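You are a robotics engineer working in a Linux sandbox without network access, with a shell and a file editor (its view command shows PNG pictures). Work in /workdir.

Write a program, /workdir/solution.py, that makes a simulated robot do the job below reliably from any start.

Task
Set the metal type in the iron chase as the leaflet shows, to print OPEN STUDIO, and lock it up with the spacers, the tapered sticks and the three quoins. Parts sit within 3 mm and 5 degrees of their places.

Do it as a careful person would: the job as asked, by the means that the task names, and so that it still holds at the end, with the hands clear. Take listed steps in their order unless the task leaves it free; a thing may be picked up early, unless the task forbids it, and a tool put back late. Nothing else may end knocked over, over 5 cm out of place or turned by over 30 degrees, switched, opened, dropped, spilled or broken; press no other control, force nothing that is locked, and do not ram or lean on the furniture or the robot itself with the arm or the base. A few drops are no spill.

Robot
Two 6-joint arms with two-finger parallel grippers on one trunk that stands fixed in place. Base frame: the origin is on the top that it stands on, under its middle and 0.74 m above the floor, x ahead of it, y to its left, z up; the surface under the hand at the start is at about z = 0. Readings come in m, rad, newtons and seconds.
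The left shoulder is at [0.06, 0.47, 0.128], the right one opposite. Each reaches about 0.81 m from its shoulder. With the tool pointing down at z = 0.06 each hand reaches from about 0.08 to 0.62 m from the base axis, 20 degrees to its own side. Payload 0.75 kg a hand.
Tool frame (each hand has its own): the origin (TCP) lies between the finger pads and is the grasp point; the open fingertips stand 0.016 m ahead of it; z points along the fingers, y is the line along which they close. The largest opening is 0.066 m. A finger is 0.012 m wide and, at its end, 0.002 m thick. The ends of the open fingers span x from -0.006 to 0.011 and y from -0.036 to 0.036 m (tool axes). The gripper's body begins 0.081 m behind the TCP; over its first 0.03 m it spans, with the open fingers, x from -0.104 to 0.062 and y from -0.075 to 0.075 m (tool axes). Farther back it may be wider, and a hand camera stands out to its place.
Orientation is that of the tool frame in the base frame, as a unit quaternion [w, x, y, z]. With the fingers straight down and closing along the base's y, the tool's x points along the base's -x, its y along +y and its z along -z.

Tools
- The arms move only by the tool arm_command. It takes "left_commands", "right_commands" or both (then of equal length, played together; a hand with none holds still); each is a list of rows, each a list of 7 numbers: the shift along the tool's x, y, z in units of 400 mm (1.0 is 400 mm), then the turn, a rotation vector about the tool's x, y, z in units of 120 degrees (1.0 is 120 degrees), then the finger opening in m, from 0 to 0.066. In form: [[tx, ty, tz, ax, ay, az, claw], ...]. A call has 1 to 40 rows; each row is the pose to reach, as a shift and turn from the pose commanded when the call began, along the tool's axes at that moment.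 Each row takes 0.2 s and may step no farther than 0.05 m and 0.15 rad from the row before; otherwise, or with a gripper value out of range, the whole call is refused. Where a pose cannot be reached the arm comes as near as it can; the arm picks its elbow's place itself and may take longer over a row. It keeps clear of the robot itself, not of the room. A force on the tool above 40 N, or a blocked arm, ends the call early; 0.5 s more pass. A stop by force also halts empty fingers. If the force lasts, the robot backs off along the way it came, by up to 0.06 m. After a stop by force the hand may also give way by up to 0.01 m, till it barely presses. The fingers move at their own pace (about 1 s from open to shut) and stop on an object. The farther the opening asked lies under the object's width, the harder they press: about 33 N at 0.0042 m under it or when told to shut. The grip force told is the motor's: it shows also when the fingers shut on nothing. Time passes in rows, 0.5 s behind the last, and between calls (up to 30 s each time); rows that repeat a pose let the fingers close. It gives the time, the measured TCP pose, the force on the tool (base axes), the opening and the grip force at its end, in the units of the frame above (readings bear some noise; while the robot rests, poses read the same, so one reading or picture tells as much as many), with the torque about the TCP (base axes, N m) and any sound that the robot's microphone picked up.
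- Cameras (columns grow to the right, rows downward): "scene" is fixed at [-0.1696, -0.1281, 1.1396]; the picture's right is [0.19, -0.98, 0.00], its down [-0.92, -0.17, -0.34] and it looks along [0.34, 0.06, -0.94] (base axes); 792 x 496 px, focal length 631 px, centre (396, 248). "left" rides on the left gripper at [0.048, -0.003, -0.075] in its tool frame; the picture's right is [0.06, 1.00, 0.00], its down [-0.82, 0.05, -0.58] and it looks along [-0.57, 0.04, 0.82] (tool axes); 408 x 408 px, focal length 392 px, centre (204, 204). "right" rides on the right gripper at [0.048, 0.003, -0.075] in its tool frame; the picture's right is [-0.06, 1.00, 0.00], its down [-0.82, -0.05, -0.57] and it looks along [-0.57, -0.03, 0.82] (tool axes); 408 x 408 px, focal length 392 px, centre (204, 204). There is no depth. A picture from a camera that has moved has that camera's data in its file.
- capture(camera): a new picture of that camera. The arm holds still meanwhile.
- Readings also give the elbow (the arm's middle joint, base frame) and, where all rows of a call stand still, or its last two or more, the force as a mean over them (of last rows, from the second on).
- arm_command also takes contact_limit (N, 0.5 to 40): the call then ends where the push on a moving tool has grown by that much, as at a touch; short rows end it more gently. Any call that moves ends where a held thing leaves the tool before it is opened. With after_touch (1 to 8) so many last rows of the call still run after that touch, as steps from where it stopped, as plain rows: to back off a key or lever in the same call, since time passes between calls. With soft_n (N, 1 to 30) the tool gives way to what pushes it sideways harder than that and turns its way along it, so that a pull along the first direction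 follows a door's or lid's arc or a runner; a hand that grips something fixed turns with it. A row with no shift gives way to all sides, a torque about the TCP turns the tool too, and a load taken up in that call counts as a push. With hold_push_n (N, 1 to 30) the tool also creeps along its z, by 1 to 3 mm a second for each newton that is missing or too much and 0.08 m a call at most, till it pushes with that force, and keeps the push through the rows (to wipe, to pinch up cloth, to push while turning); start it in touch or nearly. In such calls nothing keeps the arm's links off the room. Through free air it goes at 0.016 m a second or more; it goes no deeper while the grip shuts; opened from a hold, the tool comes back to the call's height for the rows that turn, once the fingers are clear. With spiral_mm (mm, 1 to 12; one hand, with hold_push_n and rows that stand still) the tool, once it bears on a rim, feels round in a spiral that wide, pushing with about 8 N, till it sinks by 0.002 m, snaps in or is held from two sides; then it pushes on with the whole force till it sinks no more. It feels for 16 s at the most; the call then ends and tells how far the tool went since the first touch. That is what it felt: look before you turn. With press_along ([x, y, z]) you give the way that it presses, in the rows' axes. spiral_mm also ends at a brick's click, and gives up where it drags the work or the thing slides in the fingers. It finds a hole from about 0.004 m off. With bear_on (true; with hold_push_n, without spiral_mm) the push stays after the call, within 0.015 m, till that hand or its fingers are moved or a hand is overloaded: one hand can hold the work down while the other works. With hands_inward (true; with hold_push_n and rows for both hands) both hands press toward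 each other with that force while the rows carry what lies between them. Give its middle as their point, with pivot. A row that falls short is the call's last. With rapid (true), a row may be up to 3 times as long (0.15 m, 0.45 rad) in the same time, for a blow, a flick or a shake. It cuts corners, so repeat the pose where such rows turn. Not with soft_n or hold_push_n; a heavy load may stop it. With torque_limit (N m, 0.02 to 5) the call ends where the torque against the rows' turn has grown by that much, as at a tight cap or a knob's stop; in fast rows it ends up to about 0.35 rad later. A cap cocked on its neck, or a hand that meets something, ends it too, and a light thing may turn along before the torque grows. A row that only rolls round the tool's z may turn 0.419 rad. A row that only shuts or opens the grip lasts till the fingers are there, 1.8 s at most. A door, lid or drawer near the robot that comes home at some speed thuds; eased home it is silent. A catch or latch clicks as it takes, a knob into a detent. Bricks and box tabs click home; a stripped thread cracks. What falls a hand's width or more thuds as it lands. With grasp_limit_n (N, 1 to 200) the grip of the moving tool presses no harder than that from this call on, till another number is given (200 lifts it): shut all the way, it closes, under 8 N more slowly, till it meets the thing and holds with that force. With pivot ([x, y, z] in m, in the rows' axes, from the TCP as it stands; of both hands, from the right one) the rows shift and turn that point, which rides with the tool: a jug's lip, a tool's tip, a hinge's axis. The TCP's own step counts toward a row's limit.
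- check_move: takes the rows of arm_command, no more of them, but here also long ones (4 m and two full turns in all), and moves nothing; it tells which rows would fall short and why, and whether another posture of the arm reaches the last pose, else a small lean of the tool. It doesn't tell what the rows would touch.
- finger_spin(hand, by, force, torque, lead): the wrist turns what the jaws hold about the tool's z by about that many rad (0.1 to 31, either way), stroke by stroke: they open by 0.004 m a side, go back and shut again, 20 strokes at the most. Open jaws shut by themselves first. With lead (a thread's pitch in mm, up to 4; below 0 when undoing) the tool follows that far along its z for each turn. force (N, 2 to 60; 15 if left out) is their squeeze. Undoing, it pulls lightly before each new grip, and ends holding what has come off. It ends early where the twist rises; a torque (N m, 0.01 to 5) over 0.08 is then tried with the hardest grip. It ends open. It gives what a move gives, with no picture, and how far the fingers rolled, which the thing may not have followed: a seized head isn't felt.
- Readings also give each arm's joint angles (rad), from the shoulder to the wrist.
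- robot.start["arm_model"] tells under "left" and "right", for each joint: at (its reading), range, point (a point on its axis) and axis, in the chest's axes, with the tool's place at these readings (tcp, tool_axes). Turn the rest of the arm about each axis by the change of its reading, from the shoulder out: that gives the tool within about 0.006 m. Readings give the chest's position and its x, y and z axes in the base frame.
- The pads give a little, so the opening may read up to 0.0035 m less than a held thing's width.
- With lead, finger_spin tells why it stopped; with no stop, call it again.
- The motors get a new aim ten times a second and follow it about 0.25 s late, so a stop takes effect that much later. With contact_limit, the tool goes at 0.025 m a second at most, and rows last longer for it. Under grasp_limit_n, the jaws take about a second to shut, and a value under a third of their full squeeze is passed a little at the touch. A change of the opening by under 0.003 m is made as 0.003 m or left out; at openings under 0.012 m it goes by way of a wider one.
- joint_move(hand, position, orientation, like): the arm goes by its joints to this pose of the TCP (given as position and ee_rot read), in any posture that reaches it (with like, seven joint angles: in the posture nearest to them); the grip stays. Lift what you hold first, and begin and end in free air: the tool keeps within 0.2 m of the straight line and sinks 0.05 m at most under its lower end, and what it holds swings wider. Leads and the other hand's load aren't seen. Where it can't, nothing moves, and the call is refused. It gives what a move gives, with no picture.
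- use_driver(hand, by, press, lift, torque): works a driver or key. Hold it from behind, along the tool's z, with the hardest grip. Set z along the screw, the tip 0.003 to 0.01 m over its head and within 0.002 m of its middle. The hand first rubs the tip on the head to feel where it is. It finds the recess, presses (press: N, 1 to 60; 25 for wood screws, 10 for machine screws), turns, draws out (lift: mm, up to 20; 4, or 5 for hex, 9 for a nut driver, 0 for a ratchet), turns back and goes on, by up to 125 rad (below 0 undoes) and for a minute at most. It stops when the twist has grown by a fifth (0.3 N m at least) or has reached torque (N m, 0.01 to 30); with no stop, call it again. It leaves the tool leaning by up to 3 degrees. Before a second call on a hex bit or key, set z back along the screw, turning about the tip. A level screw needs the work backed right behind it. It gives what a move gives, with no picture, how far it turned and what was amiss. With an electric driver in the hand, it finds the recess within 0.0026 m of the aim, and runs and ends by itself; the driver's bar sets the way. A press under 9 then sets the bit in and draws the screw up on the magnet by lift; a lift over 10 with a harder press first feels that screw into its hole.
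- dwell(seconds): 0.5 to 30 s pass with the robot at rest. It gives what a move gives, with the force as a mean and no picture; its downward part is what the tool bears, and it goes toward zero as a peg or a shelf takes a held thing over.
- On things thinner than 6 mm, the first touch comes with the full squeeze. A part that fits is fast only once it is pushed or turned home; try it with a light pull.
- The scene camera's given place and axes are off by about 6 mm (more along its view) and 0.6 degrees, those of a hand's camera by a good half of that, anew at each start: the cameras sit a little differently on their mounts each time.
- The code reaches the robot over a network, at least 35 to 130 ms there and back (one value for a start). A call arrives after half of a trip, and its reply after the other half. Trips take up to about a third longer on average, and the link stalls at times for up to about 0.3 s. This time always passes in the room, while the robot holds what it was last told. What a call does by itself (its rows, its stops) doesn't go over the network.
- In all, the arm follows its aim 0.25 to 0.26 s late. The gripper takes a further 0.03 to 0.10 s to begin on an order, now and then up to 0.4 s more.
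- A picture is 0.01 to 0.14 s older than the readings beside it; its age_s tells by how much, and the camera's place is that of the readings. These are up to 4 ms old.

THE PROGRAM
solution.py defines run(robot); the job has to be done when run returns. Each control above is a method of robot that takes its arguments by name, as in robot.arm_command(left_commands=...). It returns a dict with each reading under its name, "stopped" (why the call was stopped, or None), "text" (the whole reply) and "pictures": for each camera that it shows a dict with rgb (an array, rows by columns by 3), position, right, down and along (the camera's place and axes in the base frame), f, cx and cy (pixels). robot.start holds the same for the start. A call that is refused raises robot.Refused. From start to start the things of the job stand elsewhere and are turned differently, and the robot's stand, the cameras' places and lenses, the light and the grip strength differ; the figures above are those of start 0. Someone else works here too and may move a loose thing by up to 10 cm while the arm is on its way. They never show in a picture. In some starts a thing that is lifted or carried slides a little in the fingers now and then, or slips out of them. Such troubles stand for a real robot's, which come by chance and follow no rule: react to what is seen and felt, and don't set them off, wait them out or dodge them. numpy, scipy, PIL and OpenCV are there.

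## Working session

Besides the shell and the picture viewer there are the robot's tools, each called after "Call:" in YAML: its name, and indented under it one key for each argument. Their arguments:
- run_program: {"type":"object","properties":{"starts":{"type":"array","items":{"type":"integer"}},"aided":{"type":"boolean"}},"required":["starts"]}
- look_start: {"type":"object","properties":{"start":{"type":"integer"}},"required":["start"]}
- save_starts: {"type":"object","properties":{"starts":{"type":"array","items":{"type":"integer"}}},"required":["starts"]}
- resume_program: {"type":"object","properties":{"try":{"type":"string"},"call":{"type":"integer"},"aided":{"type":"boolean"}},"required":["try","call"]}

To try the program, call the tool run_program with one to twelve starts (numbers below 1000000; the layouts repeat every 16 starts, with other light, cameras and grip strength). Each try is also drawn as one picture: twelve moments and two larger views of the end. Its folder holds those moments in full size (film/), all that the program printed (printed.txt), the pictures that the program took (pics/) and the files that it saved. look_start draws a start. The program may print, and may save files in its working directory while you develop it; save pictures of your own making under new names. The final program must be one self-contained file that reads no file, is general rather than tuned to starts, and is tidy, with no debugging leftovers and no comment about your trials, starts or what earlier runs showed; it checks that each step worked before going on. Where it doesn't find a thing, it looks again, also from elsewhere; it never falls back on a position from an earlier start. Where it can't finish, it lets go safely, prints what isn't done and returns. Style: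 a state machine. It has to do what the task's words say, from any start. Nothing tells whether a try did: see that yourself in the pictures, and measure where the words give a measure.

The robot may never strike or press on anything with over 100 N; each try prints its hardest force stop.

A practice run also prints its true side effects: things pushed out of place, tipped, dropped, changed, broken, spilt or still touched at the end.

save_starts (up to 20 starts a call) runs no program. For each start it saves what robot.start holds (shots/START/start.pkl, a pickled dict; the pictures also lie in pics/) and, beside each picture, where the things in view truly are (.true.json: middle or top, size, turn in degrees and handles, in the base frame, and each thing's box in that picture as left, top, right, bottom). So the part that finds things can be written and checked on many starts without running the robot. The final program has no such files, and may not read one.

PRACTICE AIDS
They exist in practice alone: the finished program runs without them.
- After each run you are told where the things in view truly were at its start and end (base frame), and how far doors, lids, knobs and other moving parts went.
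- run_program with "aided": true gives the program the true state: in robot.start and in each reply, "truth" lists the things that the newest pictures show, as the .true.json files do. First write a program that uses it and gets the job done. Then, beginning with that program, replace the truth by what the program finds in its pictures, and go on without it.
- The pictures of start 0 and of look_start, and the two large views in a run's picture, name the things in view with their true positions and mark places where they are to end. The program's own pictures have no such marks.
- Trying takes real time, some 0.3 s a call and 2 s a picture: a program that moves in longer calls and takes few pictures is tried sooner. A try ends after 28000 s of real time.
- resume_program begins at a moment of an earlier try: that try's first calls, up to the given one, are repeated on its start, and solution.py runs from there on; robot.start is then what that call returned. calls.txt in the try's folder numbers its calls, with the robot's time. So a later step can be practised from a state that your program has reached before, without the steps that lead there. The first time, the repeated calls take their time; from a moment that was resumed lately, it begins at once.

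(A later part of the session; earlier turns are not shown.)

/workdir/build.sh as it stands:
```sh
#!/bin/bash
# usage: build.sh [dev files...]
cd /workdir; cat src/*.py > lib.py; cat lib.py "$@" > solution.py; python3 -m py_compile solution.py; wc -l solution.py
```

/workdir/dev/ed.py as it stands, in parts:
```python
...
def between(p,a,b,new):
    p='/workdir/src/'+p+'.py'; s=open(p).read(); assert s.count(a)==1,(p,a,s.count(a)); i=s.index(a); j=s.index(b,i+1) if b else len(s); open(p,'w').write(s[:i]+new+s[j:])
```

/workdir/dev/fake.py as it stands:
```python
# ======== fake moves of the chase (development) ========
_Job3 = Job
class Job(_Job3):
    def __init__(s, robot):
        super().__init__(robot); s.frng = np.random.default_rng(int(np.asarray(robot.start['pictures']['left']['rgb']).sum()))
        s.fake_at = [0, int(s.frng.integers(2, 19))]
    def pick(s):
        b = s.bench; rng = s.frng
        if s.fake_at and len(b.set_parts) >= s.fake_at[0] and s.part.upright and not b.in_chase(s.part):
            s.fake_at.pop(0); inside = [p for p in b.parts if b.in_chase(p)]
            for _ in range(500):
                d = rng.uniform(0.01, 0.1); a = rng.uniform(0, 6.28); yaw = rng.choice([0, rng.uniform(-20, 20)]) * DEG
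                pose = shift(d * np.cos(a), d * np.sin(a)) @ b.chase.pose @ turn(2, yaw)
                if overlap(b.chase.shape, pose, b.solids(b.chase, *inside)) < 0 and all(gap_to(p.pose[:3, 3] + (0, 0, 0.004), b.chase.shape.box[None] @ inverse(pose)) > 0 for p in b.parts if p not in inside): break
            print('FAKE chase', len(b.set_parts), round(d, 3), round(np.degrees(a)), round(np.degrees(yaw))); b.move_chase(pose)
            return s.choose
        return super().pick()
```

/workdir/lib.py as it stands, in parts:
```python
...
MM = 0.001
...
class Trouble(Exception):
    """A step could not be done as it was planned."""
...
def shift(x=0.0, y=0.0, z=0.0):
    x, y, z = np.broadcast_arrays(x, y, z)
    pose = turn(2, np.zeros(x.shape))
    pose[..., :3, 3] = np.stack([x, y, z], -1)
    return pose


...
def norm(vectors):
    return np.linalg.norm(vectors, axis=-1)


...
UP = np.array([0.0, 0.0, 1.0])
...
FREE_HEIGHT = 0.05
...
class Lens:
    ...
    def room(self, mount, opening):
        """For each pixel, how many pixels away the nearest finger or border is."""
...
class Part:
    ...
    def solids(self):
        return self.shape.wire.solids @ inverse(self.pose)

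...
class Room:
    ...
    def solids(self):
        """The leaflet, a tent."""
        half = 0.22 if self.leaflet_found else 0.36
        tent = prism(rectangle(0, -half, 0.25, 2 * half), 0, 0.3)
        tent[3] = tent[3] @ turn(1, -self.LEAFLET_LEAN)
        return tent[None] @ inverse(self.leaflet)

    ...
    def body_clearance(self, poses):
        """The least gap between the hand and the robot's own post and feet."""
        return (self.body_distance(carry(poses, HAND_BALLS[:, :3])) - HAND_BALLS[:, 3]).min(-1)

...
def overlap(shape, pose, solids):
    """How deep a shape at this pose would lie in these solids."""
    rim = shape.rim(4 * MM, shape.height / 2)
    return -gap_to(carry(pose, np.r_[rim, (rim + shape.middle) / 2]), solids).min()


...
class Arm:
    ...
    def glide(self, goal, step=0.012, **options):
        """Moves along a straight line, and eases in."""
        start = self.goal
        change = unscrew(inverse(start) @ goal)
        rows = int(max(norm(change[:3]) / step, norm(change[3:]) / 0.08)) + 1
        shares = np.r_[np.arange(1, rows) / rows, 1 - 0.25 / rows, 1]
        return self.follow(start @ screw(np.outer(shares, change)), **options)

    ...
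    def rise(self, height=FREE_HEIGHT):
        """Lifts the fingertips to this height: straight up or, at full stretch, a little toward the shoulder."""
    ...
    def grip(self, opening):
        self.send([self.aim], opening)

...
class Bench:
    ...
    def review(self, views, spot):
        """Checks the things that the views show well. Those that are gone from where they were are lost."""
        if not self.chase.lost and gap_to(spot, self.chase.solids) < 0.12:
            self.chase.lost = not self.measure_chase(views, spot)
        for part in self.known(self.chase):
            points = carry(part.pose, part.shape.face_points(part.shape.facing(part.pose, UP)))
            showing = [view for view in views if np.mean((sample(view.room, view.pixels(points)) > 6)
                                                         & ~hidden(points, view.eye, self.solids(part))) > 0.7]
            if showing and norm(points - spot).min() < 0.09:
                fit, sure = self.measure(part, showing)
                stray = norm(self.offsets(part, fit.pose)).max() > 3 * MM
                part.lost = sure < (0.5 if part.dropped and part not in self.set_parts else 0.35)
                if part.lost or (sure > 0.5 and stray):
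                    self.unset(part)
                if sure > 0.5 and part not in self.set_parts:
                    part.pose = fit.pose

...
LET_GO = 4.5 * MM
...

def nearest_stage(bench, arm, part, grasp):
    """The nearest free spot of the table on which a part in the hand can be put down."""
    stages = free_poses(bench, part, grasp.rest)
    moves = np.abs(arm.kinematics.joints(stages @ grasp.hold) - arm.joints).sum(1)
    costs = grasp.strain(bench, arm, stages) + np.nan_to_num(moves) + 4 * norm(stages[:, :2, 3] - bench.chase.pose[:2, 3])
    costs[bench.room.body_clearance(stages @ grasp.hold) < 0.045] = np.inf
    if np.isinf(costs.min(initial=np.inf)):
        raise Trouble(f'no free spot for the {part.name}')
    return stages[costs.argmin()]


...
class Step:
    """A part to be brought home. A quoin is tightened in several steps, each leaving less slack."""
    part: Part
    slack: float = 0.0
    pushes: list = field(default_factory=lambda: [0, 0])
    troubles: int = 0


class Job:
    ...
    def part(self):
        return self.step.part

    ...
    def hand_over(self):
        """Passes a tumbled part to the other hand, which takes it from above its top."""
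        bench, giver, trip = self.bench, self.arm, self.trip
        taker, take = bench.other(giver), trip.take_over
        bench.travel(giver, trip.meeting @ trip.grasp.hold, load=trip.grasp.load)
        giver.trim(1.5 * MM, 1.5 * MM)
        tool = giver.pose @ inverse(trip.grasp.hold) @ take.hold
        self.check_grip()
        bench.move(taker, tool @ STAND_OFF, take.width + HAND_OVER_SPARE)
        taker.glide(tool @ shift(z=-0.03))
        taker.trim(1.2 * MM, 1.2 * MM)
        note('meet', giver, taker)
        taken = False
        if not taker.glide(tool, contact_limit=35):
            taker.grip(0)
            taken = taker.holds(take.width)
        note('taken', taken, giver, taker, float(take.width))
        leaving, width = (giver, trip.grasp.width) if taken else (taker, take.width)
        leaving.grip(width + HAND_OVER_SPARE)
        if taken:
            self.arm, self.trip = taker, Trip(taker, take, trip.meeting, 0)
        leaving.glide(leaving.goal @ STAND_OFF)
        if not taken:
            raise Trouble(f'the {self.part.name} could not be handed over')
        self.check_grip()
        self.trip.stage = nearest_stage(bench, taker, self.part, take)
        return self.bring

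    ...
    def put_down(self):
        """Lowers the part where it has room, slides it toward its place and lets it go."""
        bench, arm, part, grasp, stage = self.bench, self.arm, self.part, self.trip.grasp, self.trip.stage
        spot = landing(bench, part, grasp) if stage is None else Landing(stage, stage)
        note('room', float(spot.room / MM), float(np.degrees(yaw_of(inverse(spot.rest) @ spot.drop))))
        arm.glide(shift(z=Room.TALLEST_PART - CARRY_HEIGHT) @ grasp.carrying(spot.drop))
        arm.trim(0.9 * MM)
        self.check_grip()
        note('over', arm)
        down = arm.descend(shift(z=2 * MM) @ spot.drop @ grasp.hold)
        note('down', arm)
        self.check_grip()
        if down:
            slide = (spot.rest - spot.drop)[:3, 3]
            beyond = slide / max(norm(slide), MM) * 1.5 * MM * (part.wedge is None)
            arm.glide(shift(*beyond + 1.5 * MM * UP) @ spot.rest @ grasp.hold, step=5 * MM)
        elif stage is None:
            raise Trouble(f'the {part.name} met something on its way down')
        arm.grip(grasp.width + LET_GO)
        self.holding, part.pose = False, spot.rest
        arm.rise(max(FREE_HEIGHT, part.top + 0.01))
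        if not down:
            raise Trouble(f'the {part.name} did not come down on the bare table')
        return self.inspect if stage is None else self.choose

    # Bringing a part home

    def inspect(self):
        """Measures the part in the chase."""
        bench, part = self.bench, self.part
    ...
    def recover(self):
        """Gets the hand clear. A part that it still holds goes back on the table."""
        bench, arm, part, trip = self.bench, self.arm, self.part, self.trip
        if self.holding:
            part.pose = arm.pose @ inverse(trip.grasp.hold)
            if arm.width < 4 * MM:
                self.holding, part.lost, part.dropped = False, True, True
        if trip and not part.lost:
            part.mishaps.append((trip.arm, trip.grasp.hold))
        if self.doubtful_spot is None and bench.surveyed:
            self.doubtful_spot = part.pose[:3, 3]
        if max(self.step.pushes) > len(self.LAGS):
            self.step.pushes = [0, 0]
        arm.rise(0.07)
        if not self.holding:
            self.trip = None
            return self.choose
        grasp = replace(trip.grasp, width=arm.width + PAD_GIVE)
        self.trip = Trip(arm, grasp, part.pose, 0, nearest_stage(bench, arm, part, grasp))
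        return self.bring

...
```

Call:
run_program:
  starts: [34,45,49,50,51,54,55,56]

```text
start 34: the program ran to its end; ended at 1761 s after 1095 calls; force stops 0; side effects: none; picture: runs/037_start34/film.png
truly, at the start (base frame, m): iron chase middle [0.353, -0.05, 0.012], turned -80.0 degrees; short spacer bar middle [0.205, -0.313, 0.008], turned 32.0 degrees; long spacer bar middle [0.334, -0.294, 0.008], turned -94.0 degrees; star block middle [0.329, 0.277, 0.012], turned 105.0 degrees; letter n block middle [0.348, 0.137, 0.012], turned 62.0 degrees; letter e block middle [0.129, 0.313, 0.012], turned -137.0 degrees; letter p block middle [0.185, -0.133, 0.012], turned -175.0 degrees; letter o block middle [0.223, 0.143, 0.012], turned -67.0 degrees; star block middle [0.429, 0.271, 0.012], turned 90.0 degrees; letter o block middle [0.151, 0.219, 0.012], turned -127.0 degrees; letter i block middle [0.1, 0.008, 0.012], turned -165.0 degrees; letter d block middle [0.296, 0.343, 0.012], turned 125.0 degrees; letter u block middle [0.457, 0.337, 0.012], turned 14.0 degrees; letter s block middle [0.349, 0.215, 0.012], turned 35.0 degrees; thin spacer strip middle [0.507, -0.22, 0.008], turned 7.0 degrees; long tapered stick middle [0.02, -0.243, 0.008], turned -109.0 degrees
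truly, at the end (base frame, m): iron chase middle [0.353, -0.049, 0.012], turned -80.0 degrees; short spacer bar middle [0.358, 0.049, 0.016], turned 100.0 degrees; long spacer bar middle [0.417, -0.025, 0.016], turned 100.0 degrees; star block middle [0.399, -0.094, 0.02], turned 100.0 degrees; letter n block middle [0.382, 0.007, 0.02], turned 100.0 degrees; letter e block middle [0.386, -0.019, 0.02], turned -80.0 degrees; letter p block middle [0.39, -0.042, 0.02], turned -80.0 degrees; letter o block middle [0.395, -0.069, 0.02], turned -80.0 degrees; star block middle [0.377, 0.033, 0.02], turned 100.0 degrees; letter o block middle [0.329, 0.02, 0.02], turned -80.0 degrees; letter i block middle [0.332, -0.001, 0.02], turned 100.0 degrees; letter d block middle [0.336, -0.022, 0.02], turned -80.0 degrees; letter u block middle [0.341, -0.049, 0.02], turned -80.0 degrees; letter t block middle [0.345, -0.076, 0.02], turned -80.0 degrees; letter s block middle [0.35, -0.101, 0.02], turned -80.0 degrees; thin spacer strip middle [0.364, -0.035, 0.016], turned 100.0 degrees
FAKE chase 0 0.018 199 15
Trouble: the chase is not where it was.
Trouble: the short spacer does not show in the chase.
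Trouble: forced drop of the long spacer.
FAKE chase 2 0.018 18 0
Trouble: forced drop of the star block.
Trouble: forced drop of the N block.
The forme is set and locked up.
real 970 s, cpu 156 s, done 20

start 45: the program ran to its end; ended at 1741 s after 1049 calls; force stops 0; side effects: none; picture: runs/037_start45/film.png
truly, at the start (base frame, m): iron chase middle [0.279, -0.025, 0.012], turned -90.0 degrees; short spacer bar middle [0.432, -0.219, 0.008], turned 88.0 degrees; long spacer bar middle [0.232, -0.227, 0.008], turned 20.0 degrees; star block middle [0.153, 0.111, 0.012], turned -18.0 degrees; letter n block middle [0.315, 0.159, 0.012], turned 117.0 degrees; letter e block middle [0.466, 0.072, 0.012], turned 78.0 degrees; letter p block middle [0.494, 0.21, 0.012], turned 94.0 degrees; letter o block middle [0.123, -0.01, 0.012], turned -68.0 degrees; star block middle [0.164, 0.176, 0.012], turned 166.0 degrees; letter o block middle [0.037, 0.289, 0.012], turned -107.0 degrees; letter i block middle [0.382, 0.443, 0.012], turned 136.0 degrees; letter d block middle [0.406, -0.04, 0.012], turned -91.0 degrees; letter u block middle [0.248, 0.278, 0.012], turned -130.0 degrees; letter t block middle [0.244, 0.196, 0.012], turned 170.0 degrees; letter s block middle [0.316, 0.425, 0.012], turned 102.0 degrees; thin spacer strip middle [0.263, -0.283, 0.008], turned -2.0 degrees
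truly, at the end (base frame, m): iron chase middle [0.279, -0.025, 0.012], turned -90.0 degrees; short spacer bar middle [0.301, 0.071, 0.016], turned 90.0 degrees; long spacer bar middle [0.347, -0.012, 0.016], turned 90.0 degrees; star block middle [0.317, -0.077, 0.02], turned 90.0 degrees; letter n block middle [0.318, 0.026, 0.02], turned 90.0 degrees; letter e block middle [0.318, -0.001, 0.02], turned -90.0 degrees; letter p block middle [0.318, -0.025, 0.02], turned -90.0 degrees; letter o block middle [0.317, -0.051, 0.02], turned 90.0 degrees; star block middle [0.318, 0.052, 0.02], turned -90.0 degrees; letter o block middle [0.268, 0.048, 0.02], turned -90.0 degrees; letter i block middle [0.268, 0.026, 0.02], turned -90.0 degrees; letter d block middle [0.268, 0.005, 0.02], turned -90.0 degrees; letter u block middle [0.268, -0.022, 0.02], turned -90.0 degrees; letter t block middle [0.267, -0.049, 0.02], turned -90.0 degrees; letter s block middle [0.267, -0.075, 0.02], turned -90.0 degrees; thin spacer strip middle [0.293, -0.012, 0.016], turned 90.0 degrees
FAKE chase 0 0.014 64 2
Trouble: forced drop of the short spacer.
Trouble: forced drop of the N block.
Trouble: the left hand was stopped as it rose: stopped in row 5 (left hand): the held thing left the tool; the commanded pose is now the measured one.
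FAKE chase 10 0.054 179 0
Trouble: the chase is not where it was.
Trouble: the I block did not come down on the bare table.
Trouble: the chase is nowhere to be seen.
Trouble: the right hand was stopped on its way: stopped in row 6 (right hand): the held thing left the tool; the commanded pose is now the measured one.
Trouble: the left hand was stopped as it rose: stopped in row 5 (left hand): the held thing left the tool; the commanded pose is now the measured one.
Trouble: forced drop of the long stick.
The forme is set and locked up.
real 1030 s, cpu 198 s, done 20

start 49: the program ran to its end; ended at 2087 s after 1254 calls; force stops 1, the hardest at 40 N; side effects: none; picture: runs/037_start49/film.png
truly, at the start (base frame, m): iron chase middle [0.274, -0.011, 0.012], turned -85.0 degrees; short spacer bar middle [0.148, -0.233, 0.008], turned -77.0 degrees; long spacer bar middle [0.296, -0.24, 0.008], turned 169.0 degrees; star block middle [0.194, 0.24, 0.012], turned -134.0 degrees; letter n block middle [0.473, 0.255, 0.012], turned -69.0 degrees; letter e block middle [0.289, 0.412, 0.012], turned -121.0 degrees; letter p block middle [0.293, 0.203, 0.012], turned 38.0 degrees; star block middle [0.459, 0.04, 0.012], turned -130.0 degrees; letter o block middle [0.334, 0.292, 0.012], turned 152.0 degrees; letter i block middle [0.193, 0.423, 0.012], turned -2.0 degrees; letter d block middle [0.493, 0.401, 0.012], turned 137.0 degrees; letter u block middle [0.228, 0.319, 0.012], turned -176.0 degrees; letter t block middle [0.086, 0.06, 0.012], turned -28.0 degrees; letter s block middle [0.404, 0.249, 0.012], turned 57.0 degrees; thin spacer strip middle [0.165, -0.304, 0.008], turned 3.0 degrees; long tapered stick middle [0.37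, -0.338, 0.008], turned 5.0 degrees
truly, at the end (base frame, m): iron chase middle [0.274, -0.011, 0.012], turned -85.0 degrees; short spacer bar middle [0.288, 0.087, 0.016], turned -85.0 degrees; long spacer bar middle [0.341, 0.008, 0.016], turned 95.0 degrees; star block middle [0.306, 0.069, 0.02], turned -85.0 degrees; letter n block middle [0.308, 0.043, 0.02], turned 95.0 degrees; letter e block middle [0.31, 0.017, 0.02], turned -85.0 degrees; letter p block middle [0.313, -0.007, 0.02], turned -85.0 degrees; letter o block middle [0.315, -0.034, 0.02], turned 95.0 degrees; star block middle [0.317, -0.059, 0.02], turned -85.0 degrees; letter o block middle [0.256, 0.061, 0.02], turned 95.0 degrees; letter i block middle [0.258, 0.039, 0.02], turned -85.0 degrees; letter d block middle [0.26, 0.018, 0.02], turned -85.0 degrees; letter u block middle [0.263, -0.01, 0.02], turned -85.0 degrees; letter t block middle [0.265, -0.036, 0.02], turned -85.0 degrees; letter s block middle [0.267, -0.062, 0.02], turned -85.0 degrees; thin spacer strip middle [0.287, 0.003, 0.016], turned 95.0 degrees
FAKE chase 0 0.07 43 -17
Trouble: the short spacer did not come down on the bare table.
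Trouble: forced drop of the long spacer.
Trouble: forced drop of the N block.
Trouble: the left hand was stopped on its way: stopped in row 8 (left hand): the held thing left the tool; the commanded pose is now the measured one.
Trouble: the N block is not where it was.
FAKE chase 9 0.065 195 0
Trouble: the chase is not where it was.
Trouble: the O block did not come down on the bare table.
Trouble: the chase is nowhere to be seen.
Trouble: the left hand was stopped as it rose: stopped in row 5 (left hand): the held thing left the tool; the commanded pose is now the measured one.
Trouble: forced drop of the short stick.
Trouble: forced drop of the long stick.
Trouble: forced drop of the green quoin.
Trouble: forced drop of the red quoin.
Trouble: forced drop of the blue quoin.
The forme is set and locked up.
real 1159 s, cpu 240 s, done 20

start 50: the program ran to its end; ended at 1862 s after 1077 calls; force stops 0; side effects: none; picture: runs/037_start50/film.png
truly, at the start (base frame, m): iron chase middle [0.353, -0.05, 0.012], turned -80.0 degrees; short spacer bar middle [0.205, -0.313, 0.008], turned 32.0 degrees; long spacer bar middle [0.334, -0.294, 0.008], turned -94.0 degrees; star block middle [0.329, 0.277, 0.012], turned 105.0 degrees; letter n block middle [0.348, 0.137, 0.012], turned 62.0 degrees; letter e block middle [0.129, 0.313, 0.012], turned -137.0 degrees; letter p block middle [0.185, -0.133, 0.012], turned -175.0 degrees; letter o block middle [0.223, 0.143, 0.012], turned -67.0 degrees; star block middle [0.429, 0.271, 0.012], turned 90.0 degrees; letter o block middle [0.151, 0.219, 0.012], turned -127.0 degrees; letter i block middle [0.1, 0.008, 0.012], turned -165.0 degrees; letter d block middle [0.296, 0.343, 0.012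], turned 125.0 degrees; letter u block middle [0.457, 0.337, 0.012], turned 14.0 degrees; letter t block middle [0.401, 0.46, 0.012], turned 153.0 degrees; letter s block middle [0.349, 0.215, 0.012], turned 35.0 degrees; thin spacer strip middle [0.507, -0.22, 0.008], turned 7.0 degrees
truly, at the end (base frame, m): iron chase middle [0.353, -0.049, 0.012], turned -80.0 degrees; short spacer bar middle [0.358, 0.049, 0.016], turned 100.0 degrees; long spacer bar middle [0.417, -0.025, 0.016], turned -80.0 degrees; star block middle [0.399, -0.094, 0.02], turned 100.0 degrees; letter n block middle [0.382, 0.007, 0.02], turned 100.0 degrees; letter e block middle [0.386, -0.019, 0.02], turned -80.0 degrees; letter p block middle [0.39, -0.042, 0.02], turned -80.0 degrees; letter o block middle [0.329, 0.02, 0.02], turned 100.0 degrees; star block middle [0.377, 0.033, 0.02], turned 100.0 degrees; letter o block middle [0.395, -0.069, 0.02], turned -80.0 degrees; letter i block middle [0.332, -0.001, 0.02], turned 100.0 degrees; letter d block middle [0.336, -0.022, 0.02], turned -80.0 degrees; letter u block middle [0.341, -0.049, 0.02], turned -80.0 degrees; letter t block middle [0.345, -0.076, 0.02], turned -80.0 degrees; letter s block middle [0.35, -0.101, 0.02], turned -80.0 degrees; thin spacer strip middle [0.364, -0.034, 0.016], turned 100.0 degrees
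FAKE chase 0 0.026 169 0
Trouble: the chase is not where it was.
Trouble: the chase is not where it was.
FAKE chase 12 0.058 211 0
Trouble: the chase is not where it was.
Trouble: forced drop of the green quoin.
The forme is set and locked up.
real 1003 s, cpu 142 s, done 20

start 51: the program ran to its end; ended at 1564 s after 960 calls; force stops 0; side effects: none; picture: runs/037_start51/film.png
truly, at the start (base frame, m): iron chase middle [0.294, -0.013, 0.012], turned -89.0 degrees; short spacer bar middle [0.173, -0.252, 0.008], turned -112.0 degrees; long spacer bar middle [0.077, -0.08, 0.008], turned -89.0 degrees; star block middle [0.045, 0.275, 0.012], turned 101.0 degrees; letter n block middle [0.16, 0.244, 0.012], turned -67.0 degrees; letter e block middle [0.344, 0.299, 0.012], turned -13.0 degrees; letter p block middle [0.115, 0.067, 0.012], turned 14.0 degrees; letter o block middle [0.354, 0.433, 0.012], turned 84.0 degrees; star block middle [0.418, 0.302, 0.012], turned 127.0 degrees; letter o block middle [0.241, 0.208, 0.012], turned 128.0 degrees; letter i block middle [0.422, 0.126, 0.012], turned 56.0 degrees; letter d block middle [0.391, 0.185, 0.012], turned -110.0 degrees; letter u block middle [0.32, 0.168, 0.012], turned 117.0 degrees; letter t block middle [0.149, -0.051, 0.012], turned -162.0 degrees; letter s block middle [0.274, 0.367, 0.012], turned 166.0 degrees; thin spacer strip middle [0.487, -0.207, 0.008], turned -92.0 degrees
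truly, at the end (base frame, m): iron chase middle [0.294, -0.013, 0.012], turned -89.0 degrees; short spacer bar middle [0.315, 0.083, 0.016], turned -89.0 degrees; long spacer bar middle [0.362, 0.0, 0.016], turned -89.0 degrees; star block middle [0.331, 0.064, 0.02], turned -89.0 degrees; letter n block middle [0.332, 0.038, 0.02], turned -89.0 degrees; letter e block middle [0.332, 0.012, 0.02], turned -89.0 degrees; letter p block middle [0.332, -0.012, 0.02], turned -89.0 degrees; letter o block middle [0.282, 0.06, 0.02], turned 91.0 degrees; star block middle [0.333, -0.064, 0.02], turned 91.0 degrees; letter o block middle [0.333, -0.039, 0.02], turned 91.0 degrees; letter i block middle [0.282, 0.038, 0.02], turned 91.0 degrees; letter d block middle [0.282, 0.017, 0.02], turned -89.0 degrees; letter u block middle [0.282, -0.011, 0.02], turned -89.0 degrees; letter t block middle [0.283, -0.038, 0.02], turned -89.0 degrees; letter s block middle [0.283, -0.063, 0.02], turned -89.0 degrees; thin spacer strip middle [0.307, 0.0, 0.016], turned 91.0 degrees
FAKE chase 0 0.043 226 12
Trouble: forced drop of the short spacer.
Trouble: forced drop of the long spacer.
Trouble: the left hand was stopped as it rose: stopped in row 5 (left hand): the held thing left the tool; the commanded pose is now the measured one.
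Trouble: forced drop of the long stick.
FAKE chase 17 0.04 122 0
Trouble: forced drop of the green quoin.
The forme is set and locked up.
real 923 s, cpu 188 s, done 20

start 54: the program ran to its end; ended at 2199 s after 1691 calls; force stops 0; side effects: none; picture: runs/037_start54/film.png
truly, at the start (base frame, m): iron chase middle [0.28, -0.005, 0.012], turned -91.0 degrees; short spacer bar middle [0.141, -0.256, 0.008], turned -90.0 degrees; long spacer bar middle [0.339, -0.206, 0.008], turned 2.0 degrees; star block middle [0.186, 0.27, 0.012], turned -88.0 degrees; letter n block middle [0.516, 0.186, 0.012], turned -42.0 degrees; letter e block middle [0.361, 0.403, 0.012], turned 51.0 degrees; letter p block middle [0.433, 0.275, 0.012], turned -10.0 degrees; letter o block middle [0.141, -0.054, 0.012], turned -99.0 degrees; star block middle [0.198, 0.321, 0.012], turned -138.0 degrees; letter o block middle [0.067, 0.093, 0.012], turned 2.0 degrees; letter i block middle [0.115, 0.322, 0.012], turned 147.0 degrees; letter d block middle [0.349, 0.224, 0.012], turned 39.0 degrees; letter u block middle [0.231, 0.177, 0.012], turned 40.0 degrees; letter t block middle [0.453, 0.114, 0.012], turned 20.0 degrees; letter s block middle [0.275, 0.303, 0.012], turned 133.0 degrees; thin spacer strip middle [0.448, -0.195, 0.008], turned -79.0 degrees
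truly, at the end (base frame, m): iron chase middle [0.28, -0.005, 0.012], turned -91.0 degrees; short spacer bar middle [0.304, 0.091, 0.016], turned 89.0 degrees; long spacer bar middle [0.348, 0.007, 0.016], turned 89.0 degrees; star block middle [0.32, 0.071, 0.02], turned 89.0 degrees; letter n block middle [0.32, 0.045, 0.02], turned -91.0 degrees; letter e block middle [0.319, 0.019, 0.02], turned -91.0 degrees; letter p block middle [0.319, -0.005, 0.02], turned -91.0 degrees; letter o block middle [0.318, -0.032, 0.02], turned -91.0 degrees; star block middle [0.318, -0.057, 0.02], turned -91.0 degrees; letter o block middle [0.27, 0.069, 0.02], turned -91.0 degrees; letter i block middle [0.27, 0.047, 0.02], turned 89.0 degrees; letter d block middle [0.269, 0.026, 0.02], turned -91.0 degrees; letter u block middle [0.269, -0.002, 0.02], turned -91.0 degrees; letter t block middle [0.268, -0.029, 0.02], turned -91.0 degrees; letter s block middle [0.268, -0.054, 0.02], turned -91.0 degrees; thin spacer strip middle [0.294, 0.008, 0.016], turned 89.0 degrees
FAKE chase 0 0.01 47 0
Trouble: the right hand was stopped on its way: stopped in row 1 (right hand): the held thing left the tool; the commanded pose is now the measured one.
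Trouble: forced drop of the short spacer.
Trouble: forced drop of the long spacer.
Trouble: forced drop of the thin strip.
Trouble: forced drop of the O block.
Trouble: the left hand was stopped as it rose: stopped in row 5 (left hand): the held thing left the tool; the commanded pose is now the measured one.
Trouble: the left hand was stopped as it rose: stopped in row 5 (left hand): the held thing left the tool; the commanded pose is now the measured one.
Trouble: forced drop of the T block.
Trouble: the S block is not where it was.
FAKE chase 15 0.036 36 6
Trouble: the chase is not where it was.
Trouble: forced drop of the green quoin.
Trouble: forced drop of the red quoin.
Trouble: the red quoin does not show in the chase.
Trouble: the red quoin lies the other way round.
Trouble: the red quoin is not where it was.
Trouble: the right hand was stopped as it rose: stopped in row 5 (right hand): the held thing left the tool; the commanded pose is now the measured one.
Trouble: the right hand was stopped as it rose: stopped in row 5 (right hand): the held thing left the tool; the commanded pose is now the measured one.
The forme is set and locked up.
real 1242 s, cpu 257 s, done 20

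start 55: the program ran to its end; ended at 1073 s after 604 calls; force stops 0; side effects: none; picture: runs/037_start55/film.png
truly, at the start (base frame, m): iron chase middle [0.334, -0.015, 0.012], turned -9.0 degrees; short spacer bar middle [0.224, -0.496, 0.008], turned -97.0 degrees; long spacer bar middle [0.203, -0.19, 0.008], turned 165.0 degrees; star block middle [0.122, 0.148, 0.012], turned -109.0 degrees; letter n block middle [0.263, 0.44, 0.012], turned 10.0 degrees; letter e block middle [0.149, 0.072, 0.012], turned 67.0 degrees; letter p block middle [0.424, 0.357, 0.012], turned 0.0 degrees; letter o block middle [0.012, 0.146, 0.012], turned -70.0 degrees; star block middle [0.265, 0.374, 0.012], turned 140.0 degrees; letter o block middle [0.122, 0.351, 0.012], turned -71.0 degrees; letter i block middle [0.343, 0.381, 0.012], turned 128.0 degrees; letter d block middle [0.466, 0.295, 0.012], turned -86.0 degrees; letter u block middle [0.18, 0.25, 0.012], turned -171.0 degrees; letter t block middle [0.399, 0.14, 0.012], turned 135.0 degrees; letter s block middle [0.414, 0.223, 0.012], turned 24.0 degrees; thin spacer strip middle [0.265, -0.273, 0.008], turned -18.0 degrees
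truly, at the end (base frame, m): iron chase middle [0.334, -0.015, 0.012], turned -9.0 degrees; short spacer bar middle [0.243, 0.023, 0.016], turned 171.0 degrees; long spacer bar middle [0.332, 0.054, 0.016], turned -9.0 degrees; star block middle [0.392, 0.015, 0.02], turned -9.0 degrees; letter n block middle [0.29, 0.032, 0.02], turned 171.0 degrees; letter e block middle [0.316, 0.027, 0.02], turned -9.0 degrees; letter p block middle [0.34, 0.023, 0.02], turned -9.0 degrees; letter o block middle [0.366, 0.019, 0.02], turned -9.0 degrees; star block middle [0.265, 0.036, 0.02], turned -9.0 degrees; letter o block middle [0.26, -0.014, 0.02], turned 170.0 degrees; letter i block middle [0.395, 0.05, 0.038], turned -17.0 degrees; letter d block middle [0.466, 0.295, 0.012], turned -86.0 degrees; letter u block middle [0.18, 0.25, 0.012], turned -171.0 degrees; letter t block middle [0.399, 0.14, 0.012], turned 135.0 degrees; letter s block middle [0.414, 0.223, 0.012], turned 24.0 degrees; thin spacer strip middle [0.323, 0.001, 0.016], turned 170.0 degrees
FAKE chase 0 0.012 140 17
Trouble: the chase is not where it was.
Trouble: the short spacer was not gripped.
Trouble: forced drop of the long spacer.
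FAKE chase 10 0.084 208 -10
Trouble: the chase is not where it was.
Trouble: the I block did not come down on the bare table.
Trouble: no way to get at the I block.
Trouble: the I block is not where it was.
Trouble: the I block is not where it was.
Trouble: the I block is not where it was.
Trouble: the I block is not where it was.
Trouble: the I block is not where it was.
Trouble: the I block is not where it was.
Trouble: the I block is not where it was.
Not done: I block, D block, U block, T block, S block, short stick, long stick, green quoin, red quoin, blue quoin.
real 671 s, cpu 143 s, done 10

start 56: the program ran to its end; ended at 1922 s after 1157 calls; force stops 0; side effects: none; picture: runs/037_start56/film.png
truly, at the start (base frame, m): iron chase middle [0.293, -0.05, 0.012], turned -89.0 degrees; short spacer bar middle [0.11, -0.085, 0.008], turned 37.0 degrees; long spacer bar middle [0.423, -0.37, 0.008], turned 133.0 degrees; star block middle [0.488, 0.346, 0.012], turned 56.0 degrees; letter n block middle [0.252, 0.282, 0.012], turned -160.0 degrees; letter e block middle [0.173, 0.363, 0.012], turned -39.0 degrees; letter p block middle [0.304, 0.211, 0.012], turned -139.0 degrees; letter o block middle [0.131, 0.117, 0.012], turned -85.0 degrees; star block middle [0.375, 0.113, 0.012], turned -24.0 degrees; letter o block middle [0.24, 0.134, 0.012], turned 18.0 degrees; letter i block middle [0.413, 0.193, 0.012], turned 162.0 degrees; letter d block middle [0.429, -0.044, 0.012], turned 180.0 degrees; letter u block middle [0.536, 0.173, 0.012], turned -123.0 degrees; letter t block middle [0.049, 0.204, 0.012], turned 1.0 degrees; letter s block middle [0.472, 0.162, 0.012], turned 154.0 degrees; thin spacer strip middle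 [0.214, -0.24, 0.008], turned 163.0 degrees
truly, at the end (base frame, m): iron chase middle [0.293, -0.05, 0.012], turned -89.0 degrees; short spacer bar middle [0.314, 0.046, 0.016], turned 91.0 degrees; long spacer bar middle [0.361, -0.036, 0.016], turned -89.0 degrees; star block middle [0.33, 0.027, 0.02], turned 91.0 degrees; letter n block middle [0.331, 0.001, 0.02], turned -89.0 degrees; letter e block middle [0.331, -0.025, 0.02], turned -89.0 degrees; letter p block middle [0.331, -0.049, 0.02], turned -89.0 degrees; letter o block middle [0.28, 0.023, 0.02], turned 91.0 degrees; star block middle [0.332, -0.101, 0.02], turned -89.0 degrees; letter o block middle [0.332, -0.075, 0.02], turned 91.0 degrees; letter i block middle [0.281, 0.001, 0.02], turned -89.0 degrees; letter d block middle [0.281, -0.02, 0.02], turned -89.0 degrees; letter u block middle [0.281, -0.048, 0.02], turned -89.0 degrees; letter t block middle [0.282, -0.075, 0.02], turned -89.0 degrees; letter s block middle [0.282, -0.1, 0.02], turned -89.0 degrees; thin spacer strip middle [0.306, -0.037, 0.016], turned 91.0 degrees
FAKE chase 0 0.06 190 18
Trouble: the chase is not where it was.
Trouble: the short spacer did not come down on the bare table.
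Trouble: the chase is nowhere to be seen.
Trouble: forced drop of the star block.
FAKE chase 8 0.031 119 -6
Trouble: the chase is not where it was.
Trouble: forced drop of the short stick.
Trouble: forced drop of the red quoin.
Trouble: forced drop of the blue quoin.
The forme is set and locked up.
real 1076 s, cpu 197 s, done 20
```

```bash
cd /workdir && awk '/FAKE chase 10/{f=1} f{print; n++} n>62{exit}' runs/037_start55/log.txt | cut -c1-180; grep -n -B3 -A3 "STOPPED.*forc\|STOPPED.*40" runs/037_start49/log.txt | cut -c1-200 | head -30
```

```text
448 PRINT FAKE chase 10 0.084 208 -10
450 plan I block left cost0.9 w15 lean0 
453 I block s0.83 n36 d[-0.   0.2 -0. ][0.  0.  0.3] 0.9431
456 grip l miss[-0.6 -0.8  0.1] F[ 1.2 -0.5  6.7] w14.2 0.015
460 held s0.86 n23 d[-0.3  0.1  0.6][0.1 1.  0.1] l miss[ 1.3 -1.2  1.8] F[-1.5  5.4 -0.8] w14.2
460 wide s0.08 n43 d[-3.3  6.3  0.3][-0.   0.  -0.7]
460 chase s0.05 n39 d[ 0.5  2.  -0. ][-0.  -0.  -0.3]
460 PRINT Trouble: the chase is not where it was.
463 held s0.63 n23 d[-0.5  0.  -0.3][0.1 0.7 0.2] l miss[-0.2 -2.3  2.2] F[ 10.8 -14.7  -1.5] w14.2
463 room 3.5 0
465 over l miss[-0.2  0.3  1.6] F[-3.5  5.8 -0.5] w14.2
466 down l miss[-12.1   3.2 -24.9] F[ 5.2 -3.  22.7] w14.4
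468 PRINT Trouble: the I block did not come down on the bare table.
478 wide s0.08 n610 d[ -5.  -11.    0.3][0.  0.  0.6]
478 chase s0.07 n628 d[-2.4  1.3  0.1][ 0.   0.  -0.1]
486 found chase 0.8597
486 PRINT Trouble: no way to get at the I block.
497 chase s0.80 n679 d[ 0.3 -0.3  0.2][ 0. -0.  0.]
497 long spacer s0.65 n53 d[-0.8  0.6  0. ][ 0.   0.  -0.1] 0.7546
497 N block s0.77 n92 d[-0.2 -0.4  0. ][-0.   0.  -0.3] 0.9849
497 E block s0.73 n126 d[-0.1 -0.3  0. ][ 0.   0.  -0.3] 0.9977
497 P block s0.76 n120 d[-0.1 -0.1  0. ][0.  0.  0.4] 0.9969
497 O block s0.87 n138 d[ 0.1  0.3 -0. ][-0.   0.   0.5] 0.9988
497 star block s0.39 n104 d[ 0.2 -2.8 -0. ][0.  0.  0.5] 0.8812
497 thin strip s0.88 n34 d[-0.4 -0.6 -0. ][-0. -0.  0.] 0.9629
497 flip T block 33.5 18.4 0.88 0.62
497 T block s0.88 n69 d[0.2 0.4 0. ][ 0.  -0.   0.1] 0.9999
497 plan I block left cost6.2 w42 lean36 stage[ 315. -135.]
501 I block s0.00 n0 d[0. 0. 0.][0. 0. 0.] 0
501 PRINT Trouble: the I block is not where it was.
511 chase s0.79 n543 d[0.3 0.1 0.3][ 0.1  0.1 -0. ]
511 long spacer s0.55 n37 d[-0.   0.7 -0. ][ 0.  -0.   0.4] 0.7531
511 N block s0.83 n76 d[-0.1 -0.3 -0. ][-0.   0.  -0.3] 1
511 E block s0.76 n136 d[-0.  -0.2 -0. ][ 0.   0.  -0.2] 0.9999
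511 P block s0.77 n118 d[-0.1  0.1  0. ][0.  0.  0.3] 0.9999
511 O block s0.86 n140 d[ 0.1  0.4 -0. ][0.  0.  0.5] 0.9999
511 star block s0.28 n100 d[0.2 0.3 0. ][0.  0.  1.1] 0.8955
511 thin strip s0.64 n16 d[-0.5 -0.3 -0. ][ 0.  -0.  -0.3] 0.5107
511 flip T block 32.7 16.1 0.84 0.57
511 T block s0.84 n78 d[-0.2 -0.4  0. ][ 0.  -0.  -0.4] 0.9956
511 locate star block [(5, 42, 0.79), (5, 42, 0.79), (4, 15, 0.79), (4, 15, 0.79), (4, 8, 0.52), (4, 8, 0.52)]
516 chase s0.87 n73 d[ 0.2  0.2 -0. ][-0.1  0.   0.1]
516 star block s0.89 n34 d[-0.  -0.1  0. ][-0.  -0.   0.1] 0.9959
516 offset mean[0.1 9.3] max[0.1 9.3]
516 push 1 left cost2.3 lean14 face[-13.7   1.1   0.1] way[-13.6   2.4]
524 behind l miss[0.3 2.1 1.9] F[-2.1  2.5  2.9] w0.0
525 pushed l miss[-4.9  0.4 -1.3] F[ 12.5 -12.9  -1.4] w0.0 -0.1186
529 chase s0.88 n235 d[-0.3  0.   0. ][ 0. -0. -0.]
529 star block s0.82 n37 d[ 0.   0.6 -0. ][-0.   0.   0.2] 0.9845
529 offset mean[-0.   0.6] max[-0.   0.6]
529 plan I block left cost5.1 w42 lean31 stage[ 285. -135.]
532 I block s0.00 n0 d[0. 0. 0.][0. 0. 0.] 0
532 PRINT Trouble: the I block is not where it was.
541 chase s0.87 n512 d[ 0.2 -0.1  0.4][-0. -0. -0.]
541 long spacer s0.76 n31 d[ 0.4 -0.2 -0. ][0. 0. 0.] 0.9781
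541 N block s0.80 n93 d[-0.  -0.4  0. ][ 0.  -0.  -0.1] 0.9949
541 E block s0.75 n90 d[-0.1 -0.3  0. ][ 0.  -0.  -0.1] 0.9986
541 P block s0.82 n118 d[-0.1  0.   0. ][ 0.  -0.   0.5] 0.9996
541 O block s0.91 n140 d[0.1 0.3 0. ][0.  0.  0.4] 0.9998
541 star block s0.82 n108 d[-0.1  0.6  0. ][ 0.  -0.   0.2] 0.9785
541 thin strip s0.82 n27 d[-0.2 -0.7 -0. ][ 0.   0.  -0.3] 0.8924
541 flip T block 53.1 27.4 0.85 0.59
541 T block s0.85 n123 d[-0.  0.  0.][-0. -0. -0.] 0.9999
280-562 room 3.5 4.261e-16
281-564 over l miss[-0.2 -0.7  1.7] F[-6.1  9.  -2.9] w28.6
282-565 down l miss[ -4.5   3.8 -20.6] F[-3.   4.1 32.1] w28.6
283:566 STOPPED stopped in row 1 (left hand): the force on the tool passed its limit at 40 N (the readings are from after the stop); the commanded pose is now the measured one
284-566 EXTRA stops so far 1, the hardest at 40 N
285-566 EXTRA stopped in row 1 (left hand) the force on the tool passed its limit at 40 N (the readings are from after the stop); the commanded pose is now the measured one
286-567 EXTRA stops so far 1, the hardest at 40 N
```

```bash
cd /workdir && cat > /tmp/e.py <<'E'
from dev.ed import *
between('80_job', "        if down:\n            slide", "        return self.inspect if stage is None else self.choose", """        if down:
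            slide = (spot.rest - spot.drop)[:3, 3]
            beyond = slide / max(norm(slide), MM) * 1.5 * MM * (part.wedge is None)
            arm.glide(shift(*beyond + 1.5 * MM * UP) @ spot.rest @ grasp.hold, step=5 * MM)
        else:
            arm.glide(arm.pose)
            self.step.bad_stages += [] if stage is None else [stage]
            # A part that comes down short on two spots of the table is let go, to be gripped anew.
            if stage is None or len(self.step.bad_stages) < 2:
                raise Trouble(f'the {part.name} met something on its way down')
        arm.grip(grasp.width + LET_GO)
        self.holding, part.pose = False, spot.rest
        if not down:
            part.lost = part.dropped = True
            raise Trouble(f'the {part.name} did not come down on the bare table')
        arm.rise(max(FREE_HEIGHT, part.top + 0.01))
""")
sub('80_job', "    troubles: int = 0\n", "    troubles: int = 0\n    bad_stages: list = field(default_factory=list)\n")
sub('80_job', "nearest_stage(bench, arm, part, grasp))", "nearest_stage(bench, arm, part, grasp, self.step.bad_stages))")
sub('80_job', "nearest_stage(bench, taker, self.part, take)", "nearest_stage(bench, taker, self.part, take, self.step.bad_stages)")
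sub('75_plan', "def nearest_stage(bench, arm, part, grasp):", "def nearest_stage(bench, arm, part, grasp, shunned):")
sub('75_plan', "    costs[bench.room.body_clearance(stages @ grasp.hold) < 0.045] = np.inf\n", """    costs += sum(20 * np.maximum(0, 0.2 - norm(stages[:, :2, 3] - stage[:2, 3])) for stage in shunned)
    costs[bench.room.body_clearance(stages @ grasp.hold) < 0.045] = np.inf
""")
sub('70_bench', """            if showing and norm(points - spot).min() < 0.09:
""", """            if not showing and overlap(part.shape, part.pose, self.solids(part)) > 5 * MM and part not in self.set_parts:
                part.lost = part.dropped = True
            if showing and norm(points - spot).min() < 0.09:
""")
E
./py /tmp/e.py && ./build.sh dev/hook.py dev/drop.py dev/fake.py; cat dev/final.py; python3 dev/final.py runs/037_start{34,45,49,50,51,54,56}
```

```text
2643 solution.py
"""Rectified end views of the forme, with nominal outlines; prints each part's measured offset."""
import sys; sys.path.insert(0,'/workdir/dev')
from replay import *
ims=[]; cell=0.0005
for r in sys.argv[1:]:
    b,views,d=benchat(r); vs=views[-6:]
    b.measure_chase(vs,b.chase.pose[:3,3]+(0,0,0.02))
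    X,Y=np.meshgrid(np.arange(-0.095,0.095,cell),np.arange(-0.123,0.123,cell),indexing='ij')
    P=carry(b.chase.pose,np.stack([X,Y,np.full_like(X,0.027)],-1).reshape(-1,3)).reshape(X.shape+(3,))
    out=np.zeros(X.shape+(3,),np.uint8); best=np.zeros(X.shape)
    for v in vs:
        px=v.pixels(P); s=v.eye-P; q=(s[...,2]/norm(s))**6/norm(s)*(sample(v.room,px)>10)
        m=q>best; out[m]=sample(v.rgb,px)[m]; best[m]=q[m]
    worst=[]; text=''; b.set_parts=[]
    for p in b.parts:
        Q=carry(p.place,p.shape.corners[:4])
        if p.wedge: draw(out,np.c_[(Q[:,1]+0.123)/cell,(Q[:,0]+0.095)/cell],(255,255,0))
        p.pose=b.chase.pose@p.place; fit,sure=b.measure(p,vs); o=b.offsets(p,fit.pose).mean(0)/MM; yaw=np.degrees(yaw_of(inverse(b.chase.pose)@fit.pose))
        if p.wedge or 'stick' in p.name: text+=f' {p.name.split()[0][:2]}{o.round(1)}'
        worst.append((round(float(norm(o)),1),round(float(yaw),1),round(sure,2),p.name))
    print(r.split('/')[-1],text,'| worst',max(worst)[::3],'yaw',max(abs(w[1]) for w in worst),'least sure',min(w[2:] for w in worst))
    cv2.putText(out,r.split('start')[-1],(200,18),0,0.6,(255,0,255),2); ims.append(out)
sheet(ims,3)
037_start34  sh[-0.2  0.1] lo[-0.2 -0.1] gr[-1.1 -0.5] re[-0.2 -1.3] bl[-0.1 -1.6] | worst (1.6, 'blue quoin') yaw 0.4 least sure (0.62, 'I block')
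037_start45  sh[-0.1  0.2] lo[-0.1  0.1] gr[-1.5 -0.2] re[-0.2 -1.2] bl[-0.2 -1.6] | worst (1.6, 'blue quoin') yaw 0.4 least sure (0.69, 'I block')
037_start49  sh[-0.1  0.2] lo[-0.2 -0.1] gr[-0.6 -0.3] re[-0.3 -1.7] bl[-0.2 -0.5] | worst (1.7, 'red quoin') yaw 0.6 least sure (0.7, 'I block')
037_start50  sh[0.1 0.2] lo[-0.1  0.2] gr[-1.1 -0.4] re[-0.  -1.2] bl[-0.1 -1.7] | worst (1.7, 'blue quoin') yaw 0.4 least sure (0.73, 'P block')
037_start51  sh[-0.1  0.1] lo[-0.1  0. ] gr[-0.7 -0.4] re[-0.1 -1.4] bl[-0.2 -1.8] | worst (1.8, 'blue quoin') yaw 0.5 least sure (0.65, 'I block')
037_start54  sh[0.1 0.1] lo[-0.1  0. ] gr[-1.6 -0.2] re[-0.1 -1.5] bl[-0.1 -1.4] | worst (1.6, 'green quoin') yaw 0.7 least sure (0.67, 'I block')
037_start56  sh[ 1.1 -0.1] lo[-0.4 -0. ] gr[-0.6 -0.5] re[-0.2 -1.1] bl[-0.3 -1.5] | worst (1.5, 'blue quoin') yaw 0.8 least sure (0.58, 'I block')
```

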